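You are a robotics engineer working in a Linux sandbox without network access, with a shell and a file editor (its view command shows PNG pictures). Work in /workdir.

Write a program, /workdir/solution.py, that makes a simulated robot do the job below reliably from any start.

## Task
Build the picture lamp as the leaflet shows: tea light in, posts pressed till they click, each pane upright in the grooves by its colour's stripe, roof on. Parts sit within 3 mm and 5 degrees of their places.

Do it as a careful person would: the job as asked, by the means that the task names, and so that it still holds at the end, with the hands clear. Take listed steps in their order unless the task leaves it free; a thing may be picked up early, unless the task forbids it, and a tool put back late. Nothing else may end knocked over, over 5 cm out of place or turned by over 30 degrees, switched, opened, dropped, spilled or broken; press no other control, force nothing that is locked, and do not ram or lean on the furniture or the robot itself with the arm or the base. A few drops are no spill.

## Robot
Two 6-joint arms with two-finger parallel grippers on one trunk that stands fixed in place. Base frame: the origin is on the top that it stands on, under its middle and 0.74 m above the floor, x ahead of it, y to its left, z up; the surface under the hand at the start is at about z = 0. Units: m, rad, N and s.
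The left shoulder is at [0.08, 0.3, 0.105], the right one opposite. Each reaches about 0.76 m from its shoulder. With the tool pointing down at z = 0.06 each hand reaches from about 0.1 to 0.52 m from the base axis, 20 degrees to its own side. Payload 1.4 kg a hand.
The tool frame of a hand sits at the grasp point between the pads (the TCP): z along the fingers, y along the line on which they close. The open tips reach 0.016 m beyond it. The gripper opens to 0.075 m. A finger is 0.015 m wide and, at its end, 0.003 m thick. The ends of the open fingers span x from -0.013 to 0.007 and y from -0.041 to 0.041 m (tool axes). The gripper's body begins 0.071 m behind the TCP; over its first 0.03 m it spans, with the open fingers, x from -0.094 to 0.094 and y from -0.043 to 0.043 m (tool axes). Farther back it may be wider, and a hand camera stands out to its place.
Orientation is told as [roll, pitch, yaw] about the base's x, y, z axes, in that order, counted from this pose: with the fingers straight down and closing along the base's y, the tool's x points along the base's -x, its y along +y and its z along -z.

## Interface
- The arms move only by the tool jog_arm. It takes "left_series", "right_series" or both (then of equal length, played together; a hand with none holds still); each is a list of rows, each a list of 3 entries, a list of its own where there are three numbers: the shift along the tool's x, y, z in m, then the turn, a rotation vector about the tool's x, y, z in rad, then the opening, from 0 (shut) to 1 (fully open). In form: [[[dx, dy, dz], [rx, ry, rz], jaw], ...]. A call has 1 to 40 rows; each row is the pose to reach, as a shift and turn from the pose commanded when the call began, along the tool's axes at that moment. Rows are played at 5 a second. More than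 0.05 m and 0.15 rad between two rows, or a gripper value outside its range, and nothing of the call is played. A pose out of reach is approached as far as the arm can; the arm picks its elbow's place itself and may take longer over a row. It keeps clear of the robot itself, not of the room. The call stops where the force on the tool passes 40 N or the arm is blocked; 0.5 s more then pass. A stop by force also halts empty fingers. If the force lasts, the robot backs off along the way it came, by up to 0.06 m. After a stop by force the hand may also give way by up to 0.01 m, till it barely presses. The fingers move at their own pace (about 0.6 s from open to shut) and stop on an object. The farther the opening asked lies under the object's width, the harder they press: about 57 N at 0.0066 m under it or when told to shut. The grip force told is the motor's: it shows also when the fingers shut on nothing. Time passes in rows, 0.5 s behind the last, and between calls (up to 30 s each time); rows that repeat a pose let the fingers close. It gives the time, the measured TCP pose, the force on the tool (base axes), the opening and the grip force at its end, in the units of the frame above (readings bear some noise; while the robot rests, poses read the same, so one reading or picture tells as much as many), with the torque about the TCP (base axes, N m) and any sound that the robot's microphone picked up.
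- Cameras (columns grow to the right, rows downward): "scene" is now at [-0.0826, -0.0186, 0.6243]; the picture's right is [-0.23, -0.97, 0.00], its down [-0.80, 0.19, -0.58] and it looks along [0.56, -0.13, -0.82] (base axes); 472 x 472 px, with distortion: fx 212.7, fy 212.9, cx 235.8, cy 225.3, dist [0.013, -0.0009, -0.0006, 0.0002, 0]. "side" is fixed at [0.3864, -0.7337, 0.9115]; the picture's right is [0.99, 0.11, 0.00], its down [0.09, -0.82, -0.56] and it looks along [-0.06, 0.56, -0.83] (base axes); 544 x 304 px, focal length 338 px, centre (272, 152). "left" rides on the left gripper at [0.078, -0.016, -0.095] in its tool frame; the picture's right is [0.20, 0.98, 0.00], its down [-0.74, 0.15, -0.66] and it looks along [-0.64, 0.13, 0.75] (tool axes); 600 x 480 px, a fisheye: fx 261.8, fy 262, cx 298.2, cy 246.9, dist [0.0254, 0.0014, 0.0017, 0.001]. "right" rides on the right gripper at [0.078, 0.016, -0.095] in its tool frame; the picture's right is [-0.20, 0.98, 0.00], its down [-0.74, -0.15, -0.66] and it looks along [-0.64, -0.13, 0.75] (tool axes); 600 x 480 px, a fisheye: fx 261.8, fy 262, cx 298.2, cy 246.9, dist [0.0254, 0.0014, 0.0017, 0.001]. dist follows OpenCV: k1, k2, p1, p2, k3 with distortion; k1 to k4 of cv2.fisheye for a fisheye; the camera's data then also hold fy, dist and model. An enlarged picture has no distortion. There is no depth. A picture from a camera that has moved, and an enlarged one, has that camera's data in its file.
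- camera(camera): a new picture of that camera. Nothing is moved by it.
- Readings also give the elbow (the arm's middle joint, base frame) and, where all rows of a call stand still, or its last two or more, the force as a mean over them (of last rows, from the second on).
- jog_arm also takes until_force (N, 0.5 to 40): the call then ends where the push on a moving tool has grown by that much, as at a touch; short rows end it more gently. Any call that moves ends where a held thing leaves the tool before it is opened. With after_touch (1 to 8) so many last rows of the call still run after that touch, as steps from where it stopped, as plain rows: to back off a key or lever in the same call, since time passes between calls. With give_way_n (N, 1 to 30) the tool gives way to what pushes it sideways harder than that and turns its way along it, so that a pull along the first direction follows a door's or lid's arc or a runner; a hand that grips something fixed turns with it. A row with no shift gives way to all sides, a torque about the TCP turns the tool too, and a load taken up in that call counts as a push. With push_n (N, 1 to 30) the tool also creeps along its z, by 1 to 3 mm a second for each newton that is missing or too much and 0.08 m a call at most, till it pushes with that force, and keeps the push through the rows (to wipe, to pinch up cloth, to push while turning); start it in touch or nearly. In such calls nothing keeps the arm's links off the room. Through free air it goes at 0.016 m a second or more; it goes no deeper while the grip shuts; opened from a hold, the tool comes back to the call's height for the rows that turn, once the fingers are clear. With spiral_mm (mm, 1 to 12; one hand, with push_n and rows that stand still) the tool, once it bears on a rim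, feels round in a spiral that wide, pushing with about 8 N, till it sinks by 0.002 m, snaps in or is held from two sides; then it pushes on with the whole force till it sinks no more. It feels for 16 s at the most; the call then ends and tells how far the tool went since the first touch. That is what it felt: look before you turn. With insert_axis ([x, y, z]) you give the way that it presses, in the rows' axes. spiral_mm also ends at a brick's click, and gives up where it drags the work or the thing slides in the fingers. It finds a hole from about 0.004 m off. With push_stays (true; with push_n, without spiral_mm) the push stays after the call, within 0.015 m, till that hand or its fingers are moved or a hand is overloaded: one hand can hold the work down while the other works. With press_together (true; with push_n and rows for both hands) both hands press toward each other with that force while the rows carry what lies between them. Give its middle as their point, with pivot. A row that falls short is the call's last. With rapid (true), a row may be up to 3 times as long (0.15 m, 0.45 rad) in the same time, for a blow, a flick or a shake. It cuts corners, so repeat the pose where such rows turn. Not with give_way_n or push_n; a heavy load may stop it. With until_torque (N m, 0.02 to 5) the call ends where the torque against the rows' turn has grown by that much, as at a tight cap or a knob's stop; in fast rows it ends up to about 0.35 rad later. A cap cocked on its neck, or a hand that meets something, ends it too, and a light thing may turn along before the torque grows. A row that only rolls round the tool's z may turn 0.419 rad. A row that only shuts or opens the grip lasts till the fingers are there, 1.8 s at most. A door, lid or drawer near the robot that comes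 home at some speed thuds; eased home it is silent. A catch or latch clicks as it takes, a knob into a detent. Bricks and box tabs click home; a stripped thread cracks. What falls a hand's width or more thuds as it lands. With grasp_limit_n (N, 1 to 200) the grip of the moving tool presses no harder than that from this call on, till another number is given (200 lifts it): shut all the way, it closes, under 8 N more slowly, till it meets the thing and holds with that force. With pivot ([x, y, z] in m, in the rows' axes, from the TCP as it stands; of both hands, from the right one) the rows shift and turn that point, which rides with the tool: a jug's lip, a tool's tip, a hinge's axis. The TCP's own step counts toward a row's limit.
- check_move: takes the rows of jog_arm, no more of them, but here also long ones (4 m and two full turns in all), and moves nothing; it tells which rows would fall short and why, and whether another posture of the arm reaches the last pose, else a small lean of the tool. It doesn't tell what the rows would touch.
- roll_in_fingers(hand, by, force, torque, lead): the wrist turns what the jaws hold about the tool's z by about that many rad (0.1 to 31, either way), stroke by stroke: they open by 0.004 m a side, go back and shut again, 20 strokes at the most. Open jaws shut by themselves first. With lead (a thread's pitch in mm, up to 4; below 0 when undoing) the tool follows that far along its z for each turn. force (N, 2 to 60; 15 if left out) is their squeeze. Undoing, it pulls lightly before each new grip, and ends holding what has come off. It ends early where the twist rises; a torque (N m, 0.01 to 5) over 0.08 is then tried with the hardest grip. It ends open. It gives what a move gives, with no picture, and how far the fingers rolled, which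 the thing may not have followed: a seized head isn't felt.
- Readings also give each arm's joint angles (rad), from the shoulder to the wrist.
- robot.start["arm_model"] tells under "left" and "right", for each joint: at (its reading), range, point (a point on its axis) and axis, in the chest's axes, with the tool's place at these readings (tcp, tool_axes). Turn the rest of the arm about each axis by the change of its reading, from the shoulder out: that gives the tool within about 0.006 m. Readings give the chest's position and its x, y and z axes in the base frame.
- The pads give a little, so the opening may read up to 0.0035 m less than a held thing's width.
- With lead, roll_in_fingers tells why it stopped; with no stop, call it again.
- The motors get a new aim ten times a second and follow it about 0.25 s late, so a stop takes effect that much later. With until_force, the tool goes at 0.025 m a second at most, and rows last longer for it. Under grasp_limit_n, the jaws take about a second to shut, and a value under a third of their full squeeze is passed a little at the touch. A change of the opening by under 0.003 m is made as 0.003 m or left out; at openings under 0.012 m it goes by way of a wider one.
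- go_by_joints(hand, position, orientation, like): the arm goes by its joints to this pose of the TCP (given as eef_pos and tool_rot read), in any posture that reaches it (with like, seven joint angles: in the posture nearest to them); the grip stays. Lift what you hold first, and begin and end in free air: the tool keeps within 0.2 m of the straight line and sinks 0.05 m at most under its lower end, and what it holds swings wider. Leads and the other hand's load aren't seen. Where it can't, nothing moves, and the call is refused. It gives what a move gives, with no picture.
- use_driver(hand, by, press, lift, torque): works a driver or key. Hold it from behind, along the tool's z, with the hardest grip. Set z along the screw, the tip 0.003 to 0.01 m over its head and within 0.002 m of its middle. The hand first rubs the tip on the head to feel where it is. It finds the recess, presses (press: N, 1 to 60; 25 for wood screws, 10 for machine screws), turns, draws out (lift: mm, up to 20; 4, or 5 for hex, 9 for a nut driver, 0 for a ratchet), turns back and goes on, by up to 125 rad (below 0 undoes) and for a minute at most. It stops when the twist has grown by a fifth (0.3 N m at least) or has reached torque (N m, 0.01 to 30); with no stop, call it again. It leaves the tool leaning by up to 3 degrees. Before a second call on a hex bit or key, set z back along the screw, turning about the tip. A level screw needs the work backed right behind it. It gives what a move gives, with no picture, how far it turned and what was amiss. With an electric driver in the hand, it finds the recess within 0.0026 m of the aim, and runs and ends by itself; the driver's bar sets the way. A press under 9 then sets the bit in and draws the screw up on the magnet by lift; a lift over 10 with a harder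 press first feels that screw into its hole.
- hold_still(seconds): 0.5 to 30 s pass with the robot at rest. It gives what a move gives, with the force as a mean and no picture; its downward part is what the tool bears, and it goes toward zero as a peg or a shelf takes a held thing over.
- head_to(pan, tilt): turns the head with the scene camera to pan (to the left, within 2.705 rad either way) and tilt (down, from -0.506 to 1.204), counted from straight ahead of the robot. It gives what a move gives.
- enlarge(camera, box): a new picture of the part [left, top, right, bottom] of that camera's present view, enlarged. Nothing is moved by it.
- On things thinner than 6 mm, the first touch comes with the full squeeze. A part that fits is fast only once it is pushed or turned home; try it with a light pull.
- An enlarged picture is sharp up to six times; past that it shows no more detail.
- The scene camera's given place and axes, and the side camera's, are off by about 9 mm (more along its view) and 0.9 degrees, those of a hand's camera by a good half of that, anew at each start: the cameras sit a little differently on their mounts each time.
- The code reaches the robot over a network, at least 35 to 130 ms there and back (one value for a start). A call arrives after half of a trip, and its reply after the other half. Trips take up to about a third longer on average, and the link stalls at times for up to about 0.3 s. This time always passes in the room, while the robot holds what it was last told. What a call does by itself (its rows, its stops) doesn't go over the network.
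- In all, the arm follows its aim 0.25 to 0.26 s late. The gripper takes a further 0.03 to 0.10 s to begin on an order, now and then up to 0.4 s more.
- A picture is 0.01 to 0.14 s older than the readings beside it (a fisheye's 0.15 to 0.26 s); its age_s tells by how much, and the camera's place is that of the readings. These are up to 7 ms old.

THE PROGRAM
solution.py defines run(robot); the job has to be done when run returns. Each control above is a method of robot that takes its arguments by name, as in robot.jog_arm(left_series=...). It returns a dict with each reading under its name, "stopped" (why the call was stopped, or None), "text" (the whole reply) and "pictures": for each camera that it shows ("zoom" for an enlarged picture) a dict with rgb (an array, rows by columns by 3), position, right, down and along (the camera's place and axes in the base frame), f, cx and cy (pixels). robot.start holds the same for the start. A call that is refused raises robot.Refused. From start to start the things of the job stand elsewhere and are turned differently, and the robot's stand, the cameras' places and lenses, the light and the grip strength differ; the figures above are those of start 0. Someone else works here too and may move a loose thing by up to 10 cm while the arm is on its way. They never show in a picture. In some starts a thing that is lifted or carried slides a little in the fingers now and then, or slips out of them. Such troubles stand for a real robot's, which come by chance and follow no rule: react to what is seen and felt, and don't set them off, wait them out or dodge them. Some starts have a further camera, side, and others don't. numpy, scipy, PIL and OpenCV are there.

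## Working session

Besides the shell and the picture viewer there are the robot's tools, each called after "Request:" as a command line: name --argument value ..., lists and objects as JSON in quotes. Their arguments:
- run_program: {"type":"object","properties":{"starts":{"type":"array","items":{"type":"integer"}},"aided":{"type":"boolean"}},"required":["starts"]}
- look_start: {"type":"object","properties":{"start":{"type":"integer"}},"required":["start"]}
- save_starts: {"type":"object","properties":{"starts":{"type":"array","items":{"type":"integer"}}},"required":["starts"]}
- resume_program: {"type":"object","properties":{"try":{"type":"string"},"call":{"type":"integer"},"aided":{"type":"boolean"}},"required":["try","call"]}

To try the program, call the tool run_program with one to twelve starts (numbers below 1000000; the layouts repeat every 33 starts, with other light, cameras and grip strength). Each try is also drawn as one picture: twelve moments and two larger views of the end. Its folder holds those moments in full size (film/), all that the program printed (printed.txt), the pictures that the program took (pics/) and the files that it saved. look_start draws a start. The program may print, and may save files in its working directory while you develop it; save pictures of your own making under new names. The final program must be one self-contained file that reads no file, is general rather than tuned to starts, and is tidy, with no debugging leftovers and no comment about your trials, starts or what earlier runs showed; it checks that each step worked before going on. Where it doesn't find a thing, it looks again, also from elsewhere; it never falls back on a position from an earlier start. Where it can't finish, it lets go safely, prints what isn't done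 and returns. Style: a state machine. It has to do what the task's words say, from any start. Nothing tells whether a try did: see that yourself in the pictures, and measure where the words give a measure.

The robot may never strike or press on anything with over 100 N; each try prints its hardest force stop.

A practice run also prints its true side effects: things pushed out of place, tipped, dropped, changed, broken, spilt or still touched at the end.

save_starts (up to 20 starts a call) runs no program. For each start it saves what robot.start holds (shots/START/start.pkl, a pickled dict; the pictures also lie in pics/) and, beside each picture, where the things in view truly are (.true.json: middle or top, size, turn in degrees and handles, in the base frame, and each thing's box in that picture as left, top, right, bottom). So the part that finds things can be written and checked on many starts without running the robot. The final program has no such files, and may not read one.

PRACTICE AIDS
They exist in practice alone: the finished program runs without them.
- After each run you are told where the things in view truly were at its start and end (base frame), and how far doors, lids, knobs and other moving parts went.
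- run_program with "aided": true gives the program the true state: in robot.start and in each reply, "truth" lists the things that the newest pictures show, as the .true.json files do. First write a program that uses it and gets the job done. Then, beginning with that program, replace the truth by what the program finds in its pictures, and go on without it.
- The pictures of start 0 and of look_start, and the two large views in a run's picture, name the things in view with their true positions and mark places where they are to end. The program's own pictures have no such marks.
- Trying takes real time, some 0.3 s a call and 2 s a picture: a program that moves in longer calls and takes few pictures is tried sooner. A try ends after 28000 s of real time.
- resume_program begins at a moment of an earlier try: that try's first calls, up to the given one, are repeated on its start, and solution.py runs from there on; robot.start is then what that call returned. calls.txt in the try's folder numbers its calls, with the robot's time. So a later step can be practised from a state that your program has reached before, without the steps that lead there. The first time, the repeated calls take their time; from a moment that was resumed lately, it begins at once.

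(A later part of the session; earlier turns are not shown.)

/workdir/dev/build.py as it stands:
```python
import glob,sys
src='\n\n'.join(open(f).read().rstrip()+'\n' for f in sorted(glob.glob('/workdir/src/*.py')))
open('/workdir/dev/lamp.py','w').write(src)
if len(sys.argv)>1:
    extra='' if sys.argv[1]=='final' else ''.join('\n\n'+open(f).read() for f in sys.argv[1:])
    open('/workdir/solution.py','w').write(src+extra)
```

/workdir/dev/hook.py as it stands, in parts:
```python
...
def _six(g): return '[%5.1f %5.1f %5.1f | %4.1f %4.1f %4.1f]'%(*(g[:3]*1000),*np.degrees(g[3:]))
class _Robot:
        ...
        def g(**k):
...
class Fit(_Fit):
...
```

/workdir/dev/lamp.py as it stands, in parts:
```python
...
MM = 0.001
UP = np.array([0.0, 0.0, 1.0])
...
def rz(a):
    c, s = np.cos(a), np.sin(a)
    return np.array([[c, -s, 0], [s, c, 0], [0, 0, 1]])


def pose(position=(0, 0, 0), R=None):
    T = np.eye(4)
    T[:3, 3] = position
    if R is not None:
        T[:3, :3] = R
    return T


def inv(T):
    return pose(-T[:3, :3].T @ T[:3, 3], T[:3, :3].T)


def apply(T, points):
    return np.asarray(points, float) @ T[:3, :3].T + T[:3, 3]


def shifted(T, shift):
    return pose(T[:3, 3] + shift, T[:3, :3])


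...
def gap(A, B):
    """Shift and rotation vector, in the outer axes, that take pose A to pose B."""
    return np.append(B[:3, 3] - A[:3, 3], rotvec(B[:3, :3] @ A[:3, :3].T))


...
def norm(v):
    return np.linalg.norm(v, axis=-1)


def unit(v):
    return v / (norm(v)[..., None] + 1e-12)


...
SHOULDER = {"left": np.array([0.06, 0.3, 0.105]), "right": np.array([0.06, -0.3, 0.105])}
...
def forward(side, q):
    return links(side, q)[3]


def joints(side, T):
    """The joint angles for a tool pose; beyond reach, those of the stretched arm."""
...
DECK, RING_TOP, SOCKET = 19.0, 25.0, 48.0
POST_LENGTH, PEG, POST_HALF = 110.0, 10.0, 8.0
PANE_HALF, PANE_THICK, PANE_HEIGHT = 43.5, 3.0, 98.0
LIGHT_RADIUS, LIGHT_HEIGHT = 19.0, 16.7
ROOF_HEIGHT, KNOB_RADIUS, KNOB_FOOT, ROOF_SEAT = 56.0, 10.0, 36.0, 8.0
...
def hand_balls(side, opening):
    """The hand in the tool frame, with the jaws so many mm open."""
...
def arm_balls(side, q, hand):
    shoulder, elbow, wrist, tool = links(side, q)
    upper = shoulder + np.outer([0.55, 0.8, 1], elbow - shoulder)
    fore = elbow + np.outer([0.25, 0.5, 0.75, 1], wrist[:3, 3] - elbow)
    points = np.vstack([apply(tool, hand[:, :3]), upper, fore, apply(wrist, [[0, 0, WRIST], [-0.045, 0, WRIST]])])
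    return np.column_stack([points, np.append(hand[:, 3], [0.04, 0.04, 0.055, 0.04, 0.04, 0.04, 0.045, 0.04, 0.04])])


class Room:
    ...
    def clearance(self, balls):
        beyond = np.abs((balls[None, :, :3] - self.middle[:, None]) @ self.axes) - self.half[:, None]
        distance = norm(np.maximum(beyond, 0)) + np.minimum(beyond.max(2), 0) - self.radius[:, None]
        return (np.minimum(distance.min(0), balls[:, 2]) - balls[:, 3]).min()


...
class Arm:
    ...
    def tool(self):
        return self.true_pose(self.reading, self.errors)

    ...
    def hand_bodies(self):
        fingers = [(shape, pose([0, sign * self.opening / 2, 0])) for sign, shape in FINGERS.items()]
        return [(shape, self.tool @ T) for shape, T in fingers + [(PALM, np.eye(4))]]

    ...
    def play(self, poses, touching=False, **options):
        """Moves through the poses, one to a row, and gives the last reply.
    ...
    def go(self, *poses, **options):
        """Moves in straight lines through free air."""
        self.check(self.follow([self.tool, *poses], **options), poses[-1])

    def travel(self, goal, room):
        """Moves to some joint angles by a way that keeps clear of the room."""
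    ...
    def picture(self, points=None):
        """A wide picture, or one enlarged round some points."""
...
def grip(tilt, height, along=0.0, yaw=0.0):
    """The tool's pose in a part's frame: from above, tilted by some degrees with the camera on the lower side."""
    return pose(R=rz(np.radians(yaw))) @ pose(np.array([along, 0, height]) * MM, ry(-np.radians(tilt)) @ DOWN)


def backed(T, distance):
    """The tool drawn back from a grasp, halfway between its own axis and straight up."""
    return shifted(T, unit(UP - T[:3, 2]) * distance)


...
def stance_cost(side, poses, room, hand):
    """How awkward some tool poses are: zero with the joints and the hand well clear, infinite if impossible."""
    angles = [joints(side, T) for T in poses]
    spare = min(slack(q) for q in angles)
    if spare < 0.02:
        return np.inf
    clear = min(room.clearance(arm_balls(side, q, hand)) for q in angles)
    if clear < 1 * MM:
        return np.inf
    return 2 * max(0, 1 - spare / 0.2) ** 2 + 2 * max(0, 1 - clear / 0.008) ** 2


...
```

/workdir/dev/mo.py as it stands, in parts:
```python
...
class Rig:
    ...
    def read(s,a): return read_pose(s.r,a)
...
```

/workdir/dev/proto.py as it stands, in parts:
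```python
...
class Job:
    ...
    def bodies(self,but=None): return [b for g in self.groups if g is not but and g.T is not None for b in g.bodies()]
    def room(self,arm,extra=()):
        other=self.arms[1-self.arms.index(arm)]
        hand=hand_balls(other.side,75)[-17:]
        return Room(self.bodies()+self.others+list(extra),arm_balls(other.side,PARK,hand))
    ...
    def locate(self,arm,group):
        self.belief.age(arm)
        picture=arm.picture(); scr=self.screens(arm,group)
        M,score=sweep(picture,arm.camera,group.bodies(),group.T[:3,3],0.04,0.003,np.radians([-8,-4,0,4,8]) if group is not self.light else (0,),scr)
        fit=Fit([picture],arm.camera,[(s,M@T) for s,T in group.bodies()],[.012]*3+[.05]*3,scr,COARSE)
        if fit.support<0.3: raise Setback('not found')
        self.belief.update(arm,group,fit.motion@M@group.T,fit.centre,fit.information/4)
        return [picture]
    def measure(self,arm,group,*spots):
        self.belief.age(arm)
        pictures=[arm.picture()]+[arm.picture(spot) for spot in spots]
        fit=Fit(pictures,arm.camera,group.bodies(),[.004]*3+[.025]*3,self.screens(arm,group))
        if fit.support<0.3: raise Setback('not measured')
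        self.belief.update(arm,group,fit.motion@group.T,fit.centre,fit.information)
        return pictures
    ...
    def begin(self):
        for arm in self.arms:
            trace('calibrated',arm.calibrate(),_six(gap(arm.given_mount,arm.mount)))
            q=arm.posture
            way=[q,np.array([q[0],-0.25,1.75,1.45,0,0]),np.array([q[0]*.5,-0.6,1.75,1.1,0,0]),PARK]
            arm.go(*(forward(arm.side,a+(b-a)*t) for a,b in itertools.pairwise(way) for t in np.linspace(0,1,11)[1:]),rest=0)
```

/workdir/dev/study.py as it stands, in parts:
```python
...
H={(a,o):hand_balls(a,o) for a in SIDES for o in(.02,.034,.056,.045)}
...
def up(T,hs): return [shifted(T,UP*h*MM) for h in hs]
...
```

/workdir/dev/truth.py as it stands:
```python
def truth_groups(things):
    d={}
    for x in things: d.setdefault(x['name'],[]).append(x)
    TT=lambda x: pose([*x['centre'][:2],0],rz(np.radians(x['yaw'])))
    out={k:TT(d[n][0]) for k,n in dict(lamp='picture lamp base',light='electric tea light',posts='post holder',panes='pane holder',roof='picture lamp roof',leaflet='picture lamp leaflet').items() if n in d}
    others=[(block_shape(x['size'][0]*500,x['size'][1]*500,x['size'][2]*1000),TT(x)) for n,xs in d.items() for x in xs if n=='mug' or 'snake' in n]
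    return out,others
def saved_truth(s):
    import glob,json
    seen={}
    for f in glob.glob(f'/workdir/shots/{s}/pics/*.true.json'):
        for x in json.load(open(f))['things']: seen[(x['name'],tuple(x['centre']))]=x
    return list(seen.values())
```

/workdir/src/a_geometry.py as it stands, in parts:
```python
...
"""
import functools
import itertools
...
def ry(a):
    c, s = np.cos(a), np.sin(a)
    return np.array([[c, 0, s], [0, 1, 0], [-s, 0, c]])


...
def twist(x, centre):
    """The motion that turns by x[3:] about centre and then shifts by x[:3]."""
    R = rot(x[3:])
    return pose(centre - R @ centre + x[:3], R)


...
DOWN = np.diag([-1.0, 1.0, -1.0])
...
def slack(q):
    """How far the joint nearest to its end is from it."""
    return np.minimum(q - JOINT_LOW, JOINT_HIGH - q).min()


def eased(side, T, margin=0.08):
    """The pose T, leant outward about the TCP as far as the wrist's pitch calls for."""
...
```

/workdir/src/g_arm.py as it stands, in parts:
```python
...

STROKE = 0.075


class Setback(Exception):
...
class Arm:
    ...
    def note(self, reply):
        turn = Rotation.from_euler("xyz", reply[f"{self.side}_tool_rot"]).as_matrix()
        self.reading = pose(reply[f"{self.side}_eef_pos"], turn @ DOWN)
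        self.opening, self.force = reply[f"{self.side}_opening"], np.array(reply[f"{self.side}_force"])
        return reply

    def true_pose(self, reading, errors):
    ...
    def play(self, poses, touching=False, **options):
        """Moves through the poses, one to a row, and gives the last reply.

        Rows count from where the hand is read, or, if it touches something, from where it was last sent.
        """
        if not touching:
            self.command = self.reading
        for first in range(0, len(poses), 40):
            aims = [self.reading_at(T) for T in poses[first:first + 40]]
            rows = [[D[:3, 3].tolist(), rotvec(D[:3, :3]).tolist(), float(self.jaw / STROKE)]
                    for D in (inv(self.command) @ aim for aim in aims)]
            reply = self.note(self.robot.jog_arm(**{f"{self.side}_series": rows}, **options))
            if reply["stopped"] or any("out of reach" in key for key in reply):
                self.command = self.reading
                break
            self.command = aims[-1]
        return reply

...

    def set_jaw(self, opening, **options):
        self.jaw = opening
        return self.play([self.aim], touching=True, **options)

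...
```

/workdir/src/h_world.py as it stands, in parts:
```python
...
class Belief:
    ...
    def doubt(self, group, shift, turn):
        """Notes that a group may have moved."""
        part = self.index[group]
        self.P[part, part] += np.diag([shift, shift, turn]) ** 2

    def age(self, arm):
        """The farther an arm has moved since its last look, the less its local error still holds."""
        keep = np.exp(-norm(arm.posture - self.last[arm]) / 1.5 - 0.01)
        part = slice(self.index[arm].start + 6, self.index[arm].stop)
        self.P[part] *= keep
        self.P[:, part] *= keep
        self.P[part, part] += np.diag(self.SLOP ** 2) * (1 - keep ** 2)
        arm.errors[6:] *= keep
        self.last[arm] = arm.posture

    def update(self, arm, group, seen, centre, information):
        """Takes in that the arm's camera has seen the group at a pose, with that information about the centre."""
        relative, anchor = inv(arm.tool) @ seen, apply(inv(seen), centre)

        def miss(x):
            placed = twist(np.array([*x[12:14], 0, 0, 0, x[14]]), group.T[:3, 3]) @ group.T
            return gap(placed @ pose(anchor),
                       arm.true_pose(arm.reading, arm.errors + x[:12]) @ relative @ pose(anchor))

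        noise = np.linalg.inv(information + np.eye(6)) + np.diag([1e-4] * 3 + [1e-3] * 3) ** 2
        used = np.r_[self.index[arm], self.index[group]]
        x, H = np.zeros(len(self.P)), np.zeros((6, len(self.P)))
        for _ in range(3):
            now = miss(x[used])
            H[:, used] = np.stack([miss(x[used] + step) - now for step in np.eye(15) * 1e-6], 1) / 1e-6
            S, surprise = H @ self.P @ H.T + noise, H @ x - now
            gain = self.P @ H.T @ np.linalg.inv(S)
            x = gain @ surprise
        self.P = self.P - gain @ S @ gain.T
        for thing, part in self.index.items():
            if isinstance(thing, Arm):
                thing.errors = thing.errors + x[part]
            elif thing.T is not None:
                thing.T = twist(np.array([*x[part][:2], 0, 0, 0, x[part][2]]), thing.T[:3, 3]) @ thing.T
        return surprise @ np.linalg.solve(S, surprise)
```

```bash
cd /workdir && cat > dev/exp2.py <<'E'
def run(robot):
    job=Job(robot); job.begin()
    arm=min(job.arms,key=lambda a:norm(SHOULDER[a.side]-job.lamp.T[:3,3]))
    d=job.lamp.T[:3,3]-SHOULDER[arm.side]; yaw=np.degrees(np.arctan2(d[1],d[0]))
    T=pose(job.lamp.T[:3,3]+unit(d*[1,1,0])*0.04)@grip(30,130,0,yaw+20)
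    arm.travel(joints(arm.side,shifted(T,UP*.04)),job.room(arm))
    job.locate(arm,job.lamp); arm.go(T); job.measure(arm,job.lamp)
    out=open('o.txt','w',buffering=1); rng=np.random.default_rng(1)
    arm.command=arm.reading; R=rz(np.radians(yaw))
    for mode in ('direct','loop','loop2'):
        E=[]
        for k in range(10):
            goal=shifted(T,np.append(rng.normal(size=2)*0.8*MM,0))
            def off(h,dq): return forward(arm.side,joints(arm.side,shifted(goal,UP*h*MM))+np.array([1,0,0,0,1.5,2])*dq)
            rows={'direct':[goal]*3,'loop':[off(8,.015),off(8,.015),off(6,.006),off(4,0),off(2,0),goal,goal,goal],
                  'loop2':[off(14,.02),off(14,.02),off(10,0),off(5,0),goal,goal,goal]}[mode]
            arm.play(rows,touching=True); errors=arm.errors.copy()
            p=arm.picture(apply(job.lamp.T,job.lamp.shape.box*1.1))
            f=Fit([p],arm.camera,job.lamp.bodies(),[.01]*3+[.05]*3,arm.hand_bodies(),(6,4,2.5,1.5,1,.6,.6))
            true=inv(f.motion)@arm.tool; foot=pose(arm.tool[:3,:3].T@[0,0,-0.094])
            e=[np.append(R.T@g[:3],R.T@g[3:]) for g in (gap(goal@foot,arm.tool@foot),gap(goal@foot,true@foot))]; E.append(e)
            print(mode,'%.2f'%f.support,'read-cmd',_six(e[0]),'true-cmd',_six(e[1]),file=out)
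        print('   sd',*(_six(s) for s in np.std(E[1:],0)),file=out)
E
python3 dev/build.py dev/proto.py dev/exp2.py dev/hook.py
```

```text
(no output)
```

Request:
run_program --starts '[8,32]'

```text
start 8: the program ran to its end; ended at 73 s after 68 calls; force stops 0; side effects: none; picture: runs/016_start8/film.png
truly, at the start (base frame, m): picture lamp base middle [0.462, -0.121, 0.013], turned 166.0 degrees; electric tea light middle [0.208, -0.071, 0.018], turned 149.0 degrees; red picture pane middle [0.232, -0.323, 0.054], turned -84.0 degrees; blue picture pane middle [0.151, -0.331, 0.054], turned -84.0 degrees; green picture pane middle [0.276, -0.319, 0.054], turned -84.0 degrees; yellow picture pane middle [0.193, -0.327, 0.054], turned -84.0 degrees; picture lamp roof middle [0.499, 0.156, 0.028], turned 6.0 degrees; corner post middle [0.219, 0.225, 0.06], turned -92.0 degrees; corner post middle [0.217, 0.18, 0.06], turned -92.0 degrees; corner post middle [0.215, 0.135, 0.06], turned -92.0 degrees; corner post middle [0.214, 0.09, 0.06], turned -92.0 degrees; pane holder middle [0.212, -0.325, 0.012], turned -84.0 degrees; post holder middle [0.216, 0.157, 0.015], turned -92.0 degrees; picture lamp leaflet middle [0.688, -0.107, 0.133], turned -95.0 degrees; snake plant middle [0.629, -0.655, 0.25], turned -75.0 degrees; mug middle [0.76, 0.558, 0.048], turned 45.0 degrees
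truly, at the end (base frame, m): picture lamp base middle [0.462, -0.121, 0.013], turned 166.0 degrees; electric tea light middle [0.208, -0.071, 0.018], turned 149.0 degrees; red picture pane middle [0.232, -0.323, 0.054], turned -84.0 degrees; blue picture pane middle [0.151, -0.331, 0.054], turned -84.0 degrees; green picture pane middle [0.276, -0.319, 0.054], turned -84.0 degrees; yellow picture pane middle [0.193, -0.327, 0.054], turned -84.0 degrees; picture lamp roof middle [0.499, 0.156, 0.028], turned 6.0 degrees; corner post middle [0.219, 0.225, 0.06], turned -92.0 degrees; corner post middle [0.217, 0.18, 0.06], turned -92.0 degrees; corner post middle [0.215, 0.135, 0.06], turned -92.0 degrees; corner post middle [0.214, 0.09, 0.06], turned -92.0 degrees; picture lamp leaflet middle [0.688, -0.107, 0.133], turned -95.0 degrees; pane holder middle [0.212, -0.325, 0.012], turned -84.0 degrees; post holder middle [0.216, 0.157, 0.015], turned -92.0 degrees

start 32: the program ran to its end; ended at 77 s after 68 calls; force stops 0; side effects: none; picture: runs/016_start32/film.png
truly, at the start (base frame, m): picture lamp base middle [0.394, -0.021, 0.013], turned 16.0 degrees; electric tea light middle [0.195, 0.147, 0.018], turned 71.0 degrees; red picture pane middle [0.179, -0.105, 0.054], turned -100.0 degrees; blue picture pane middle [0.099, -0.091, 0.054], turned -100.0 degrees; green picture pane middle [0.223, -0.112, 0.054], turned -100.0 degrees; yellow picture pane middle [0.14, -0.098, 0.054], turned -100.0 degrees; picture lamp roof middle [0.522, 0.141, 0.028], turned -116.0 degrees; corner post middle [0.482, 0.362, 0.06], turned -135.0 degrees; corner post middle [0.45, 0.33, 0.06], turned -135.0 degrees; corner post middle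 [0.418, 0.299, 0.06], turned -135.0 degrees; corner post middle [0.386, 0.267, 0.06], turned -135.0 degrees; post holder middle [0.434, 0.314, 0.015], turned -135.0 degrees; picture lamp leaflet middle [0.522, -0.224, 0.133], turned -136.0 degrees; pane holder middle [0.16, -0.102, 0.012], turned -100.0 degrees; snake plant middle [0.126, -0.618, 0.25], turned -117.0 degrees
truly, at the end (base frame, m): picture lamp base middle [0.394, -0.021, 0.013], turned 16.0 degrees; electric tea light middle [0.195, 0.147, 0.018], turned 71.0 degrees; red picture pane middle [0.179, -0.105, 0.054], turned -100.0 degrees; blue picture pane middle [0.099, -0.091, 0.054], turned -100.0 degrees; green picture pane middle [0.223, -0.112, 0.054], turned -100.0 degrees; yellow picture pane middle [0.14, -0.098, 0.054], turned -100.0 degrees; picture lamp roof middle [0.522, 0.141, 0.028], turned -116.0 degrees; corner post middle [0.482, 0.362, 0.06], turned -135.0 degrees; corner post middle [0.45, 0.33, 0.06], turned -135.0 degrees; corner post middle [0.418, 0.299, 0.06], turned -135.0 degrees; corner post middle [0.386, 0.267, 0.06], turned -135.0 degrees; picture lamp leaflet middle [0.522, -0.224, 0.133], turned -136.0 degrees; pane holder middle [0.16, -0.102, 0.012], turned -100.0 degrees; post holder middle [0.434, 0.314, 0.015], turned -135.0 degrees
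```

```bash
cd /workdir && cat runs/016_start8/o.txt; grep sd runs/016_start32/o.txt
```

```text
direct 1.00 read-cmd [  0.1  -0.3   0.6 | -0.1  0.0  0.2] true-cmd [  0.3   1.1   0.6 | -0.2  0.2  0.4]
direct 1.00 read-cmd [ -1.0   0.1   0.2 | -0.0  0.2  0.1] true-cmd [ -0.7   2.1  -0.1 | -0.1  0.3  0.3]
direct 1.00 read-cmd [ -0.5  -0.4   1.2 | -0.0 -0.0  0.1] true-cmd [ -0.3   0.9   1.4 | -0.1  0.1  0.3]
direct 1.00 read-cmd [  0.5  -0.9   1.2 | -0.0 -0.0  0.1] true-cmd [  0.7   0.3   1.4 | -0.1  0.1  0.3]
direct 1.00 read-cmd [ -0.0  -0.4   1.2 | -0.0 -0.0  0.1] true-cmd [  0.2   0.8   1.4 | -0.1  0.1  0.3]
direct 1.00 read-cmd [  0.1  -0.7   1.2 | -0.0 -0.0  0.1] true-cmd [  0.3   0.5   1.4 | -0.1  0.1  0.3]
direct 1.00 read-cmd [  0.7  -0.2   0.7 | -0.0 -0.0  0.2] true-cmd [  1.0   0.8   1.0 | -0.1  0.1  0.3]
direct 1.00 read-cmd [  0.3  -0.4   0.9 | -0.0 -0.0  0.2] true-cmd [  0.6   0.3   0.9 | -0.1  0.1  0.3]
direct 1.00 read-cmd [ -0.3   0.2   0.3 | -0.0  0.0  0.2] true-cmd [ -0.1   1.2   0.4 | -0.1  0.2  0.3]
direct 1.00 read-cmd [  0.3  -0.1   0.3 | -0.0  0.0  0.2] true-cmd [  0.5   0.9   0.4 | -0.1  0.2  0.3]
   sd [  0.5   0.3   0.4 |  0.0  0.1  0.0] [  0.5   0.5   0.5 |  0.0  0.1  0.0]
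loop 1.00 read-cmd [ -0.4   0.2   0.6 |  0.3  0.1 -0.3] true-cmd [ -0.2   1.9   0.4 |  0.2  0.3 -0.1]
loop 1.00 read-cmd [  0.0   1.1   2.0 |  0.4 -0.2 -0.1] true-cmd [  0.3   2.6   2.5 |  0.3 -0.1  0.1]
loop 1.00 read-cmd [  0.1  -0.4   1.7 |  0.1  0.0 -0.3] true-cmd [  0.3   1.6   2.3 | -0.0  0.1 -0.1]
loop 0.99 read-cmd [ -0.3   0.1   3.0 |  0.0 -0.0 -0.1] true-cmd [  0.1   1.4   3.5 | -0.1  0.1  0.0]
loop 1.00 read-cmd [ -0.0   0.4   2.2 | -0.0 -0.1 -0.2] true-cmd [  0.4   2.1   2.6 | -0.1  0.1 -0.0]
loop 0.99 read-cmd [  0.8  -0.5   1.2 |  0.0 -0.0 -0.2] true-cmd [  0.9   1.4   1.0 | -0.0  0.2 -0.0]
loop 1.00 read-cmd [ -0.9   1.1   0.1 |  0.4  0.2 -0.3] true-cmd [ -0.7   2.3  -0.2 |  0.3  0.4 -0.1]
loop 1.00 read-cmd [ -0.9   0.4   1.2 |  0.3  0.1 -0.3] true-cmd [ -0.5   2.4   1.2 |  0.2  0.3 -0.1]
loop 1.00 read-cmd [ -0.5   1.1   0.1 |  0.3  0.1 -0.1] true-cmd [ -0.2   3.0   0.2 |  0.2  0.3  0.1]
loop 1.00 read-cmd [  0.1   1.1   0.0 |  0.1 -0.0 -0.1] true-cmd [  0.3   2.8   0.1 |  0.0  0.1  0.1]
   sd [  0.5   0.6   1.0 |  0.2  0.1  0.1] [  0.5   0.6   1.2 |  0.2  0.1  0.1]
loop2 1.00 read-cmd [ -1.1   0.9  -0.1 |  0.1  0.3 -0.1] true-cmd [ -0.7   2.7  -0.0 |  0.0  0.5  0.1]
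loop2 1.00 read-cmd [  0.2   1.5  -0.2 |  0.2 -0.1 -0.2] true-cmd [  0.4   3.0  -0.3 |  0.1  0.1 -0.0]
loop2 1.00 read-cmd [ -0.1   0.3  -0.0 |  0.2 -0.0 -0.3] true-cmd [  0.1   1.7  -0.1 |  0.1  0.2 -0.1]
loop2 1.00 read-cmd [  0.6   0.2   0.5 |  0.2 -0.1 -0.2] true-cmd [  0.8   1.3   0.2 |  0.1  0.1 -0.1]
loop2 1.00 read-cmd [ -0.1  -0.1   0.3 |  0.2 -0.1 -0.3] true-cmd [  0.0   1.7   0.0 |  0.1  0.1 -0.1]
loop2 1.00 read-cmd [ -0.9   0.2  -0.4 |  0.1 -0.0 -0.3] true-cmd [ -0.7   1.9  -0.5 |  0.1  0.1 -0.2]
loop2 1.00 read-cmd [ -1.4   0.4  -0.4 |  0.1  0.0 -0.4] true-cmd [ -1.1   2.2  -0.7 |  0.0  0.3 -0.2]
loop2 1.00 read-cmd [ -0.2  -0.5   0.3 |  0.1  0.1 -0.4] true-cmd [ -0.2   1.4   0.2 |  0.0  0.3 -0.2]
loop2 1.00 read-cmd [  0.0   0.1   0.4 |  0.1  0.1 -0.4] true-cmd [  0.2   1.8   0.3 |  0.0  0.3 -0.2]
loop2 1.00 read-cmd [  0.3   0.6   0.8 |  0.1  0.2 -0.3] true-cmd [  0.6   2.3   0.6 |  0.0  0.4 -0.2]
   sd [  0.6   0.5   0.4 |  0.0  0.1  0.1] [  0.6   0.5   0.4 |  0.0  0.1  0.1]
   sd [  0.9   0.2   0.5 |  0.0  0.1  0.0] [  0.9   0.5   0.8 |  0.0  0.1  0.0]
   sd [  0.3   0.4   0.5 |  0.1  0.1  0.1] [  0.4   0.4   0.6 |  0.1  0.1  0.1]
   sd [  0.4   0.5   0.6 |  0.1  0.1  0.1] [  0.4   0.5   0.7 |  0.1  0.1  0.1]
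```

```bash
cd /workdir
python3 - <<'E'
import re
p='/workdir/src/g_arm.py'; s=open(p).read()
s=s.replace('''STROKE = 0.075
''','''STROKE = 0.075
STIFFNESS = np.array([200, 200, 170, 60, 40, 20])
''')
s=s.replace('''        self.opening, self.force = reply[f"{self.side}_opening"], np.array(reply[f"{self.side}_force"])
''','''        self.opening, self.force = reply[f"{self.side}_opening"], np.array(reply[f"{self.side}_force"])
        self.torque = np.array(reply[f"{self.side}_wrist_torque"])
''')
s=s.replace('''        Rows count from where the hand is read, or, if it touches something, from where it was last sent.
        """
        if not touching:
            self.command = self.reading
''','''        In free air, part of the distance by which the hand trails its last command is made up for.
        """
        if not touching:
            self.command = twist(0.6 * gap(self.command, self.reading), self.command[:3, 3]) @ self.command
''')
s=s.replace('''    def set_jaw(''','''    def push(self, point, force, more):
        """Bends the soft joints so that the hand presses straight down at a point, by more than the present force."""
        down = np.append(-UP, np.cross(point - self.tool[:3, 3], -UP))
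        wrench = down * more + 0.5 * (down * force + np.append(self.force, self.torque))
        q = joints(self.side, self.aim)
        T = forward(self.side, q)
        J = np.stack([gap(T, forward(self.side, q + step)) for step in np.eye(6) * 1e-6], 1) / 1e-6
        bend = J.T @ wrench / STIFFNESS
        return self.play([forward(self.side, q + bend * share) for share in (0.5, 1, 1)], touching=True)

    def set_jaw(''')
open(p,'w').write(s)

p='/workdir/src/h_world.py'; s=open(p).read()
s=s.replace('''        x, H = np.zeros(len(self.P)), np.zeros((6, len(self.P)))
        for _ in range(3):
            now = miss(x[used])
            H[:, used] = np.stack([miss(x[used] + step) - now for step in np.eye(15) * 1e-6], 1) / 1e-6
            S, surprise = H @ self.P @ H.T + noise, H @ x - now
''','''        x, H = np.zeros(len(self.P)), np.zeros((6, len(self.P)))
        for attempt in range(4):
            now = miss(x[used])
            H[:, used] = np.stack([miss(x[used] + step) - now for step in np.eye(15) * 1e-6], 1) / 1e-6
            if attempt == 0 and now @ np.linalg.solve(H @ self.P @ H.T + noise, now) > 30:
                self.doubt(group, norm(now[:2]), abs(now[5]))
                self.unsettle(arm)
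            S, surprise = H @ self.P @ H.T + noise, H @ x - now
''')
s=s.replace('''    def age(self, arm):
        """The farther an arm has moved since its last look, the less its local error still holds."""
        keep = np.exp(-norm(arm.posture - self.last[arm]) / 1.5 - 0.01)
        part =''','''    def unsettle(self, arm):
        """Notes that a load may have bent an arm."""
        part = slice(self.index[arm].start + 6, self.index[arm].stop)
        self.P[part, part] += np.diag(self.SLOP ** 2)

    def age(self, arm):
        """The farther an arm has moved since its last look, the less its local error still holds."""
        keep = np.exp(-norm(arm.posture - self.last[arm]) / 1.5 - 0.01)
        part =''')
open(p,'w').write(s)
E
cat > src/i_plans.py <<'E'
# ---------------------------------------------------------------- choosing arm and grasp

def grip(tilt, height, along=0.0, yaw=0.0):
    """The tool's pose in a part's frame: from above, tilted by some degrees with the camera on the lower side."""
    return pose(R=rz(np.radians(yaw))) @ pose(np.array([along, 0, height]) * MM, ry(-np.radians(tilt)) @ DOWN)


def backed(T, distance):
    """The tool drawn back from a grasp, halfway between its own axis and straight up."""
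    return shifted(T, unit(UP - T[:3, 2]) * distance)


def turned(T, angle):
    return T @ pose(R=rz(angle))


@dataclasses.dataclass(eq=False)
class Kind:
    """How a kind of part is handled; lengths in mm.

    A part goes in tilted, with its lowest corner a little inside the opening. It then slides to that side
    and is set upright, which finds a tight fit from farther off than its play.
    """
    grips: list     # tool poses in the part's frame, each with a cost
    turns: int      # in how many ways round it fits alike
    width: float    # the jaws on it
    opening: float  # the jaws round it
    squeeze: float  # N
    lift: float     # how far it rises to come free
    entry: float    # how far above its seat it meets the lamp
    corner: tuple   # the corner that goes in first; the camera looks from -x
    tilt: float     # rad
    inset: float
    dip: float      # how deep the corner goes before it slides
    bite: float     # how deep the part is once upright

    def ways(self, T):
        return [turned(T, 2 * np.pi * k / self.turns) for k in range(self.turns)]


LIGHT_KIND = Kind([(grip(tilt, 24.5 - tilt / 30, -2 - tilt / 4), abs(tilt - 10) / 40) for tilt in (0, 10, 20, 30)],
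                  18, 38, 60, 5, 30, RING_TOP - DECK, (-LIGHT_RADIUS, 0), 0.07, 1.5, 1.5, 6)
POST_KIND = Kind([(grip(tilt, 94), abs(tilt - 30) / 40) for tilt in (10, 20, 30, 40, 50, 60)],
                 4, 16, 36, 200, 40, PEG, (-5, -5), 0.13, 2.2, 1.5, 7)
PANE_KIND = Kind([(grip(tilt, height, along), abs(tilt - 30) / 50 + abs(height - 80) / 80)
                  for tilt, height, along in [(10, 80, -10), (20, 80, 0), (30, 80, 0), (40, 80, 0), (50, 88, 0),
                                              (58, 91, 0), (20, 64, 0), (30, 64, 0), (40, 64, 0), (20, 50, 0)]],
                 2, 3, 22, 200, 30, POST_LENGTH - PEG, (-PANE_HALF, 0), 0.06, 1.5, 3, 12)
ROOF_KIND = Kind([(grip(tilt, 54, -2, yaw), abs(tilt - 30) / 40) for tilt in (10, 20, 30, 40, 50)
                  for yaw in (0, 22, 45, 67)], 4, 21, 44, 200, 30, ROOF_SEAT, (-1, 0), 0, 0, 3, ROOF_SEAT)


@dataclasses.dataclass(eq=False)
class Step:
    """A part that the lamp needs: its seat in the lamp's frame, and the group that has it."""
    name: str
    kind: Kind
    shape: Shape
    seat: np.ndarray
    source: Group

    def stock(self):
        """The parts that would do, by name, with their poses in the source's frame."""
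        if self.source.T is None:
            return {}
        if self.source.shape is self.shape:
            return {None: np.eye(4)}
        return {name: T for name, (shape, T) in self.source.parts.items() if shape is self.shape}


@dataclasses.dataclass(eq=False)
class Plan:
    """Which arm takes which part with which grip; turn and seat are the ways round that it is taken and set."""
    cost: float
    step: Step = None
    arm: Arm = None
    name: object = None
    turn: np.ndarray = None
    grip: np.ndarray = None
    seat: np.ndarray = None


def stance_cost(side, poses, room, hand):
    """How awkward some tool poses are: zero with the joints and the hand well clear, infinite if impossible."""
    angles = [joints(side, T) for T in poses]
    spare = min(slack(q) for q in angles)
    if spare < 0.02:
        return np.inf
    clear = min(room.clearance(arm_balls(side, q, hand)) for q in angles)
    if clear < 1 * MM:
        return np.inf
    return 2 * max(0, 1 - spare / 0.2) ** 2 + 2 * max(0, 1 - clear / 0.008) ** 2


def pick_cost(kind, side, tool, room):
    poses = [tool, shifted(tool, UP * kind.lift * MM / 2), eased(side, backed(tool, 0.06), 0.2)]
    return stance_cost(side, poses, room, hand_balls(side, kind.opening))


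def place_cost(kind, side, tool, room):
    poses = [shifted(tool, UP * (kind.entry + 12) * MM), tool, backed(tool, 0.04)]
    return stance_cost(side, poses, room, hand_balls(side, kind.opening))


def pick_plans(step, arm, room):
    """For each grip, the best way to take a part for the step."""
    kind, plans = step.kind, []
    for G, cost in kind.grips:
        options = [Plan(cost + pick_cost(kind, arm.side, step.source.T @ T @ turn @ G, room), step, arm, name, turn, G)
                   for name, T in step.stock().items() for turn in kind.ways(np.eye(4))]
        plans.append(cheapest(options))
    return [plan for plan in plans if plan.cost < np.inf]


def place_plan(picks, lamp, room):
    """The best of the picks, counting what it takes to set the part into a lamp at this pose."""
    return cheapest(
        dataclasses.replace(pick, seat=seat,
                            cost=pick.cost + place_cost(pick.step.kind, pick.arm.side, lamp @ seat @ pick.grip, room))
        for pick in picks for seat in pick.step.kind.ways(pick.step.seat))


def cheapest(plans):
    return min(plans, key=lambda plan: plan.cost, default=Plan(np.inf))
E
sed -i 's/^import functools/import dataclasses\nimport functools/' src/a_geometry.py
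cat dev/study2.py | head -50
```

```text
from study import *
H.update({(a,.003):hand_balls(a,.003) for a in SIDES})
def path(T,G,sg,steps): return [T@pose([0,0,h*MM],rx(sg*p))@G for h,p in steps]
Gs=[(th,z,x) for th in range(-30,71,10) for z in(92,78,64,50) for x in (0,-27,25)]
cols=['blue','green','yellow','red']
Z=np.eye(4)
# grips that clear the pane itself and the posts
local=Room([box(Z,43.5,1.5,0,98)]); postsroom=Room([box(pose([x,0,0]),8,8,0,100) for x in(-.048,.048)])
def lc(room,G,o):
    h=H['right',o]; return room.clear(apply(G,h[:,:3])+0*UP,h[:,3])
Gs=[g for g in Gs if lc(local,tilted([g[2],0,g[1]],0,g[0]),.02)>.005 and lc(postsroom,tilted([g[2],0,g[1]],0,g[0]),.003)>.003]
print(Gs)
def sc(a,T,G,steps,room):
    best=-1
    for R in QUARTERS[::2]:
        for sg in ((1,-1) if steps[-1][1] else (1,)):
            qs=[joints(a,P) for P in path(T@pose(R=R),G,sg,steps)]; sl=min(map(slack,qs))
            if sl>max(best,-.1) and min(room.clear(*arm_balls(a,q,H[a,.02])) for q in (qs[0],qs[-1]))>.003: best=sl
    return best
for s in range(33):
    d=layout(s); fx=fixed(d); B0=TT(d['picture lamp base'][0])
    panes={c:TT(d[c+' picture pane'][0]) for c in cols}
    roof=TT(d['picture lamp roof'][0])
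    oth=[box(T,43.5,1.5,0,98) for T in panes.values()]+[box(roof,66,66,0,35)]
    room=Room(fx+oth)
    pk={(c,a,g):sc(a,panes[c],tilted([g[2],0,g[1]],0,g[0]),((0,0),(20,.03),(30,.1)),room) for c in cols for a in SIDES for g in Gs}
    row=[]
    for psi in(-45,-27,-14,0,14,27):
        B=B0@pose(R=rz(np.radians(psi)))
        posts=[B@pose(R@[.048,.048,.009]) for R in QUARTERS]
        slots={c:B@pose(R@[.048,0,.019],R@rz(np.pi/2)) for c,R in zip(cols,QUARTERS)}
        room=Room(fx+oth+[box(T,8,8,0,110) for T in posts]); w=[]
        for c in cols:
            best=-1
            for (c2,a,g),p in sorted(pk.items(),key=lambda kv:-kv[1]):
                if c2==c and p>best and best<.15: best=max(best,min(p,sc(a,slots[c],tilted([g[2],0,g[1]],0,g[0]),((0,0),(70,0),(86,.03),(104,.06)),room)))
            w.append((min(best,.15),c[0]))
        row.append('%5.2f%s'%min(w))
    print('%2d'%s,*row,'| pick',*['%.2f'%max(p for k,p in pk.items() if k[0]==c) for c in cols],flush=True)
```

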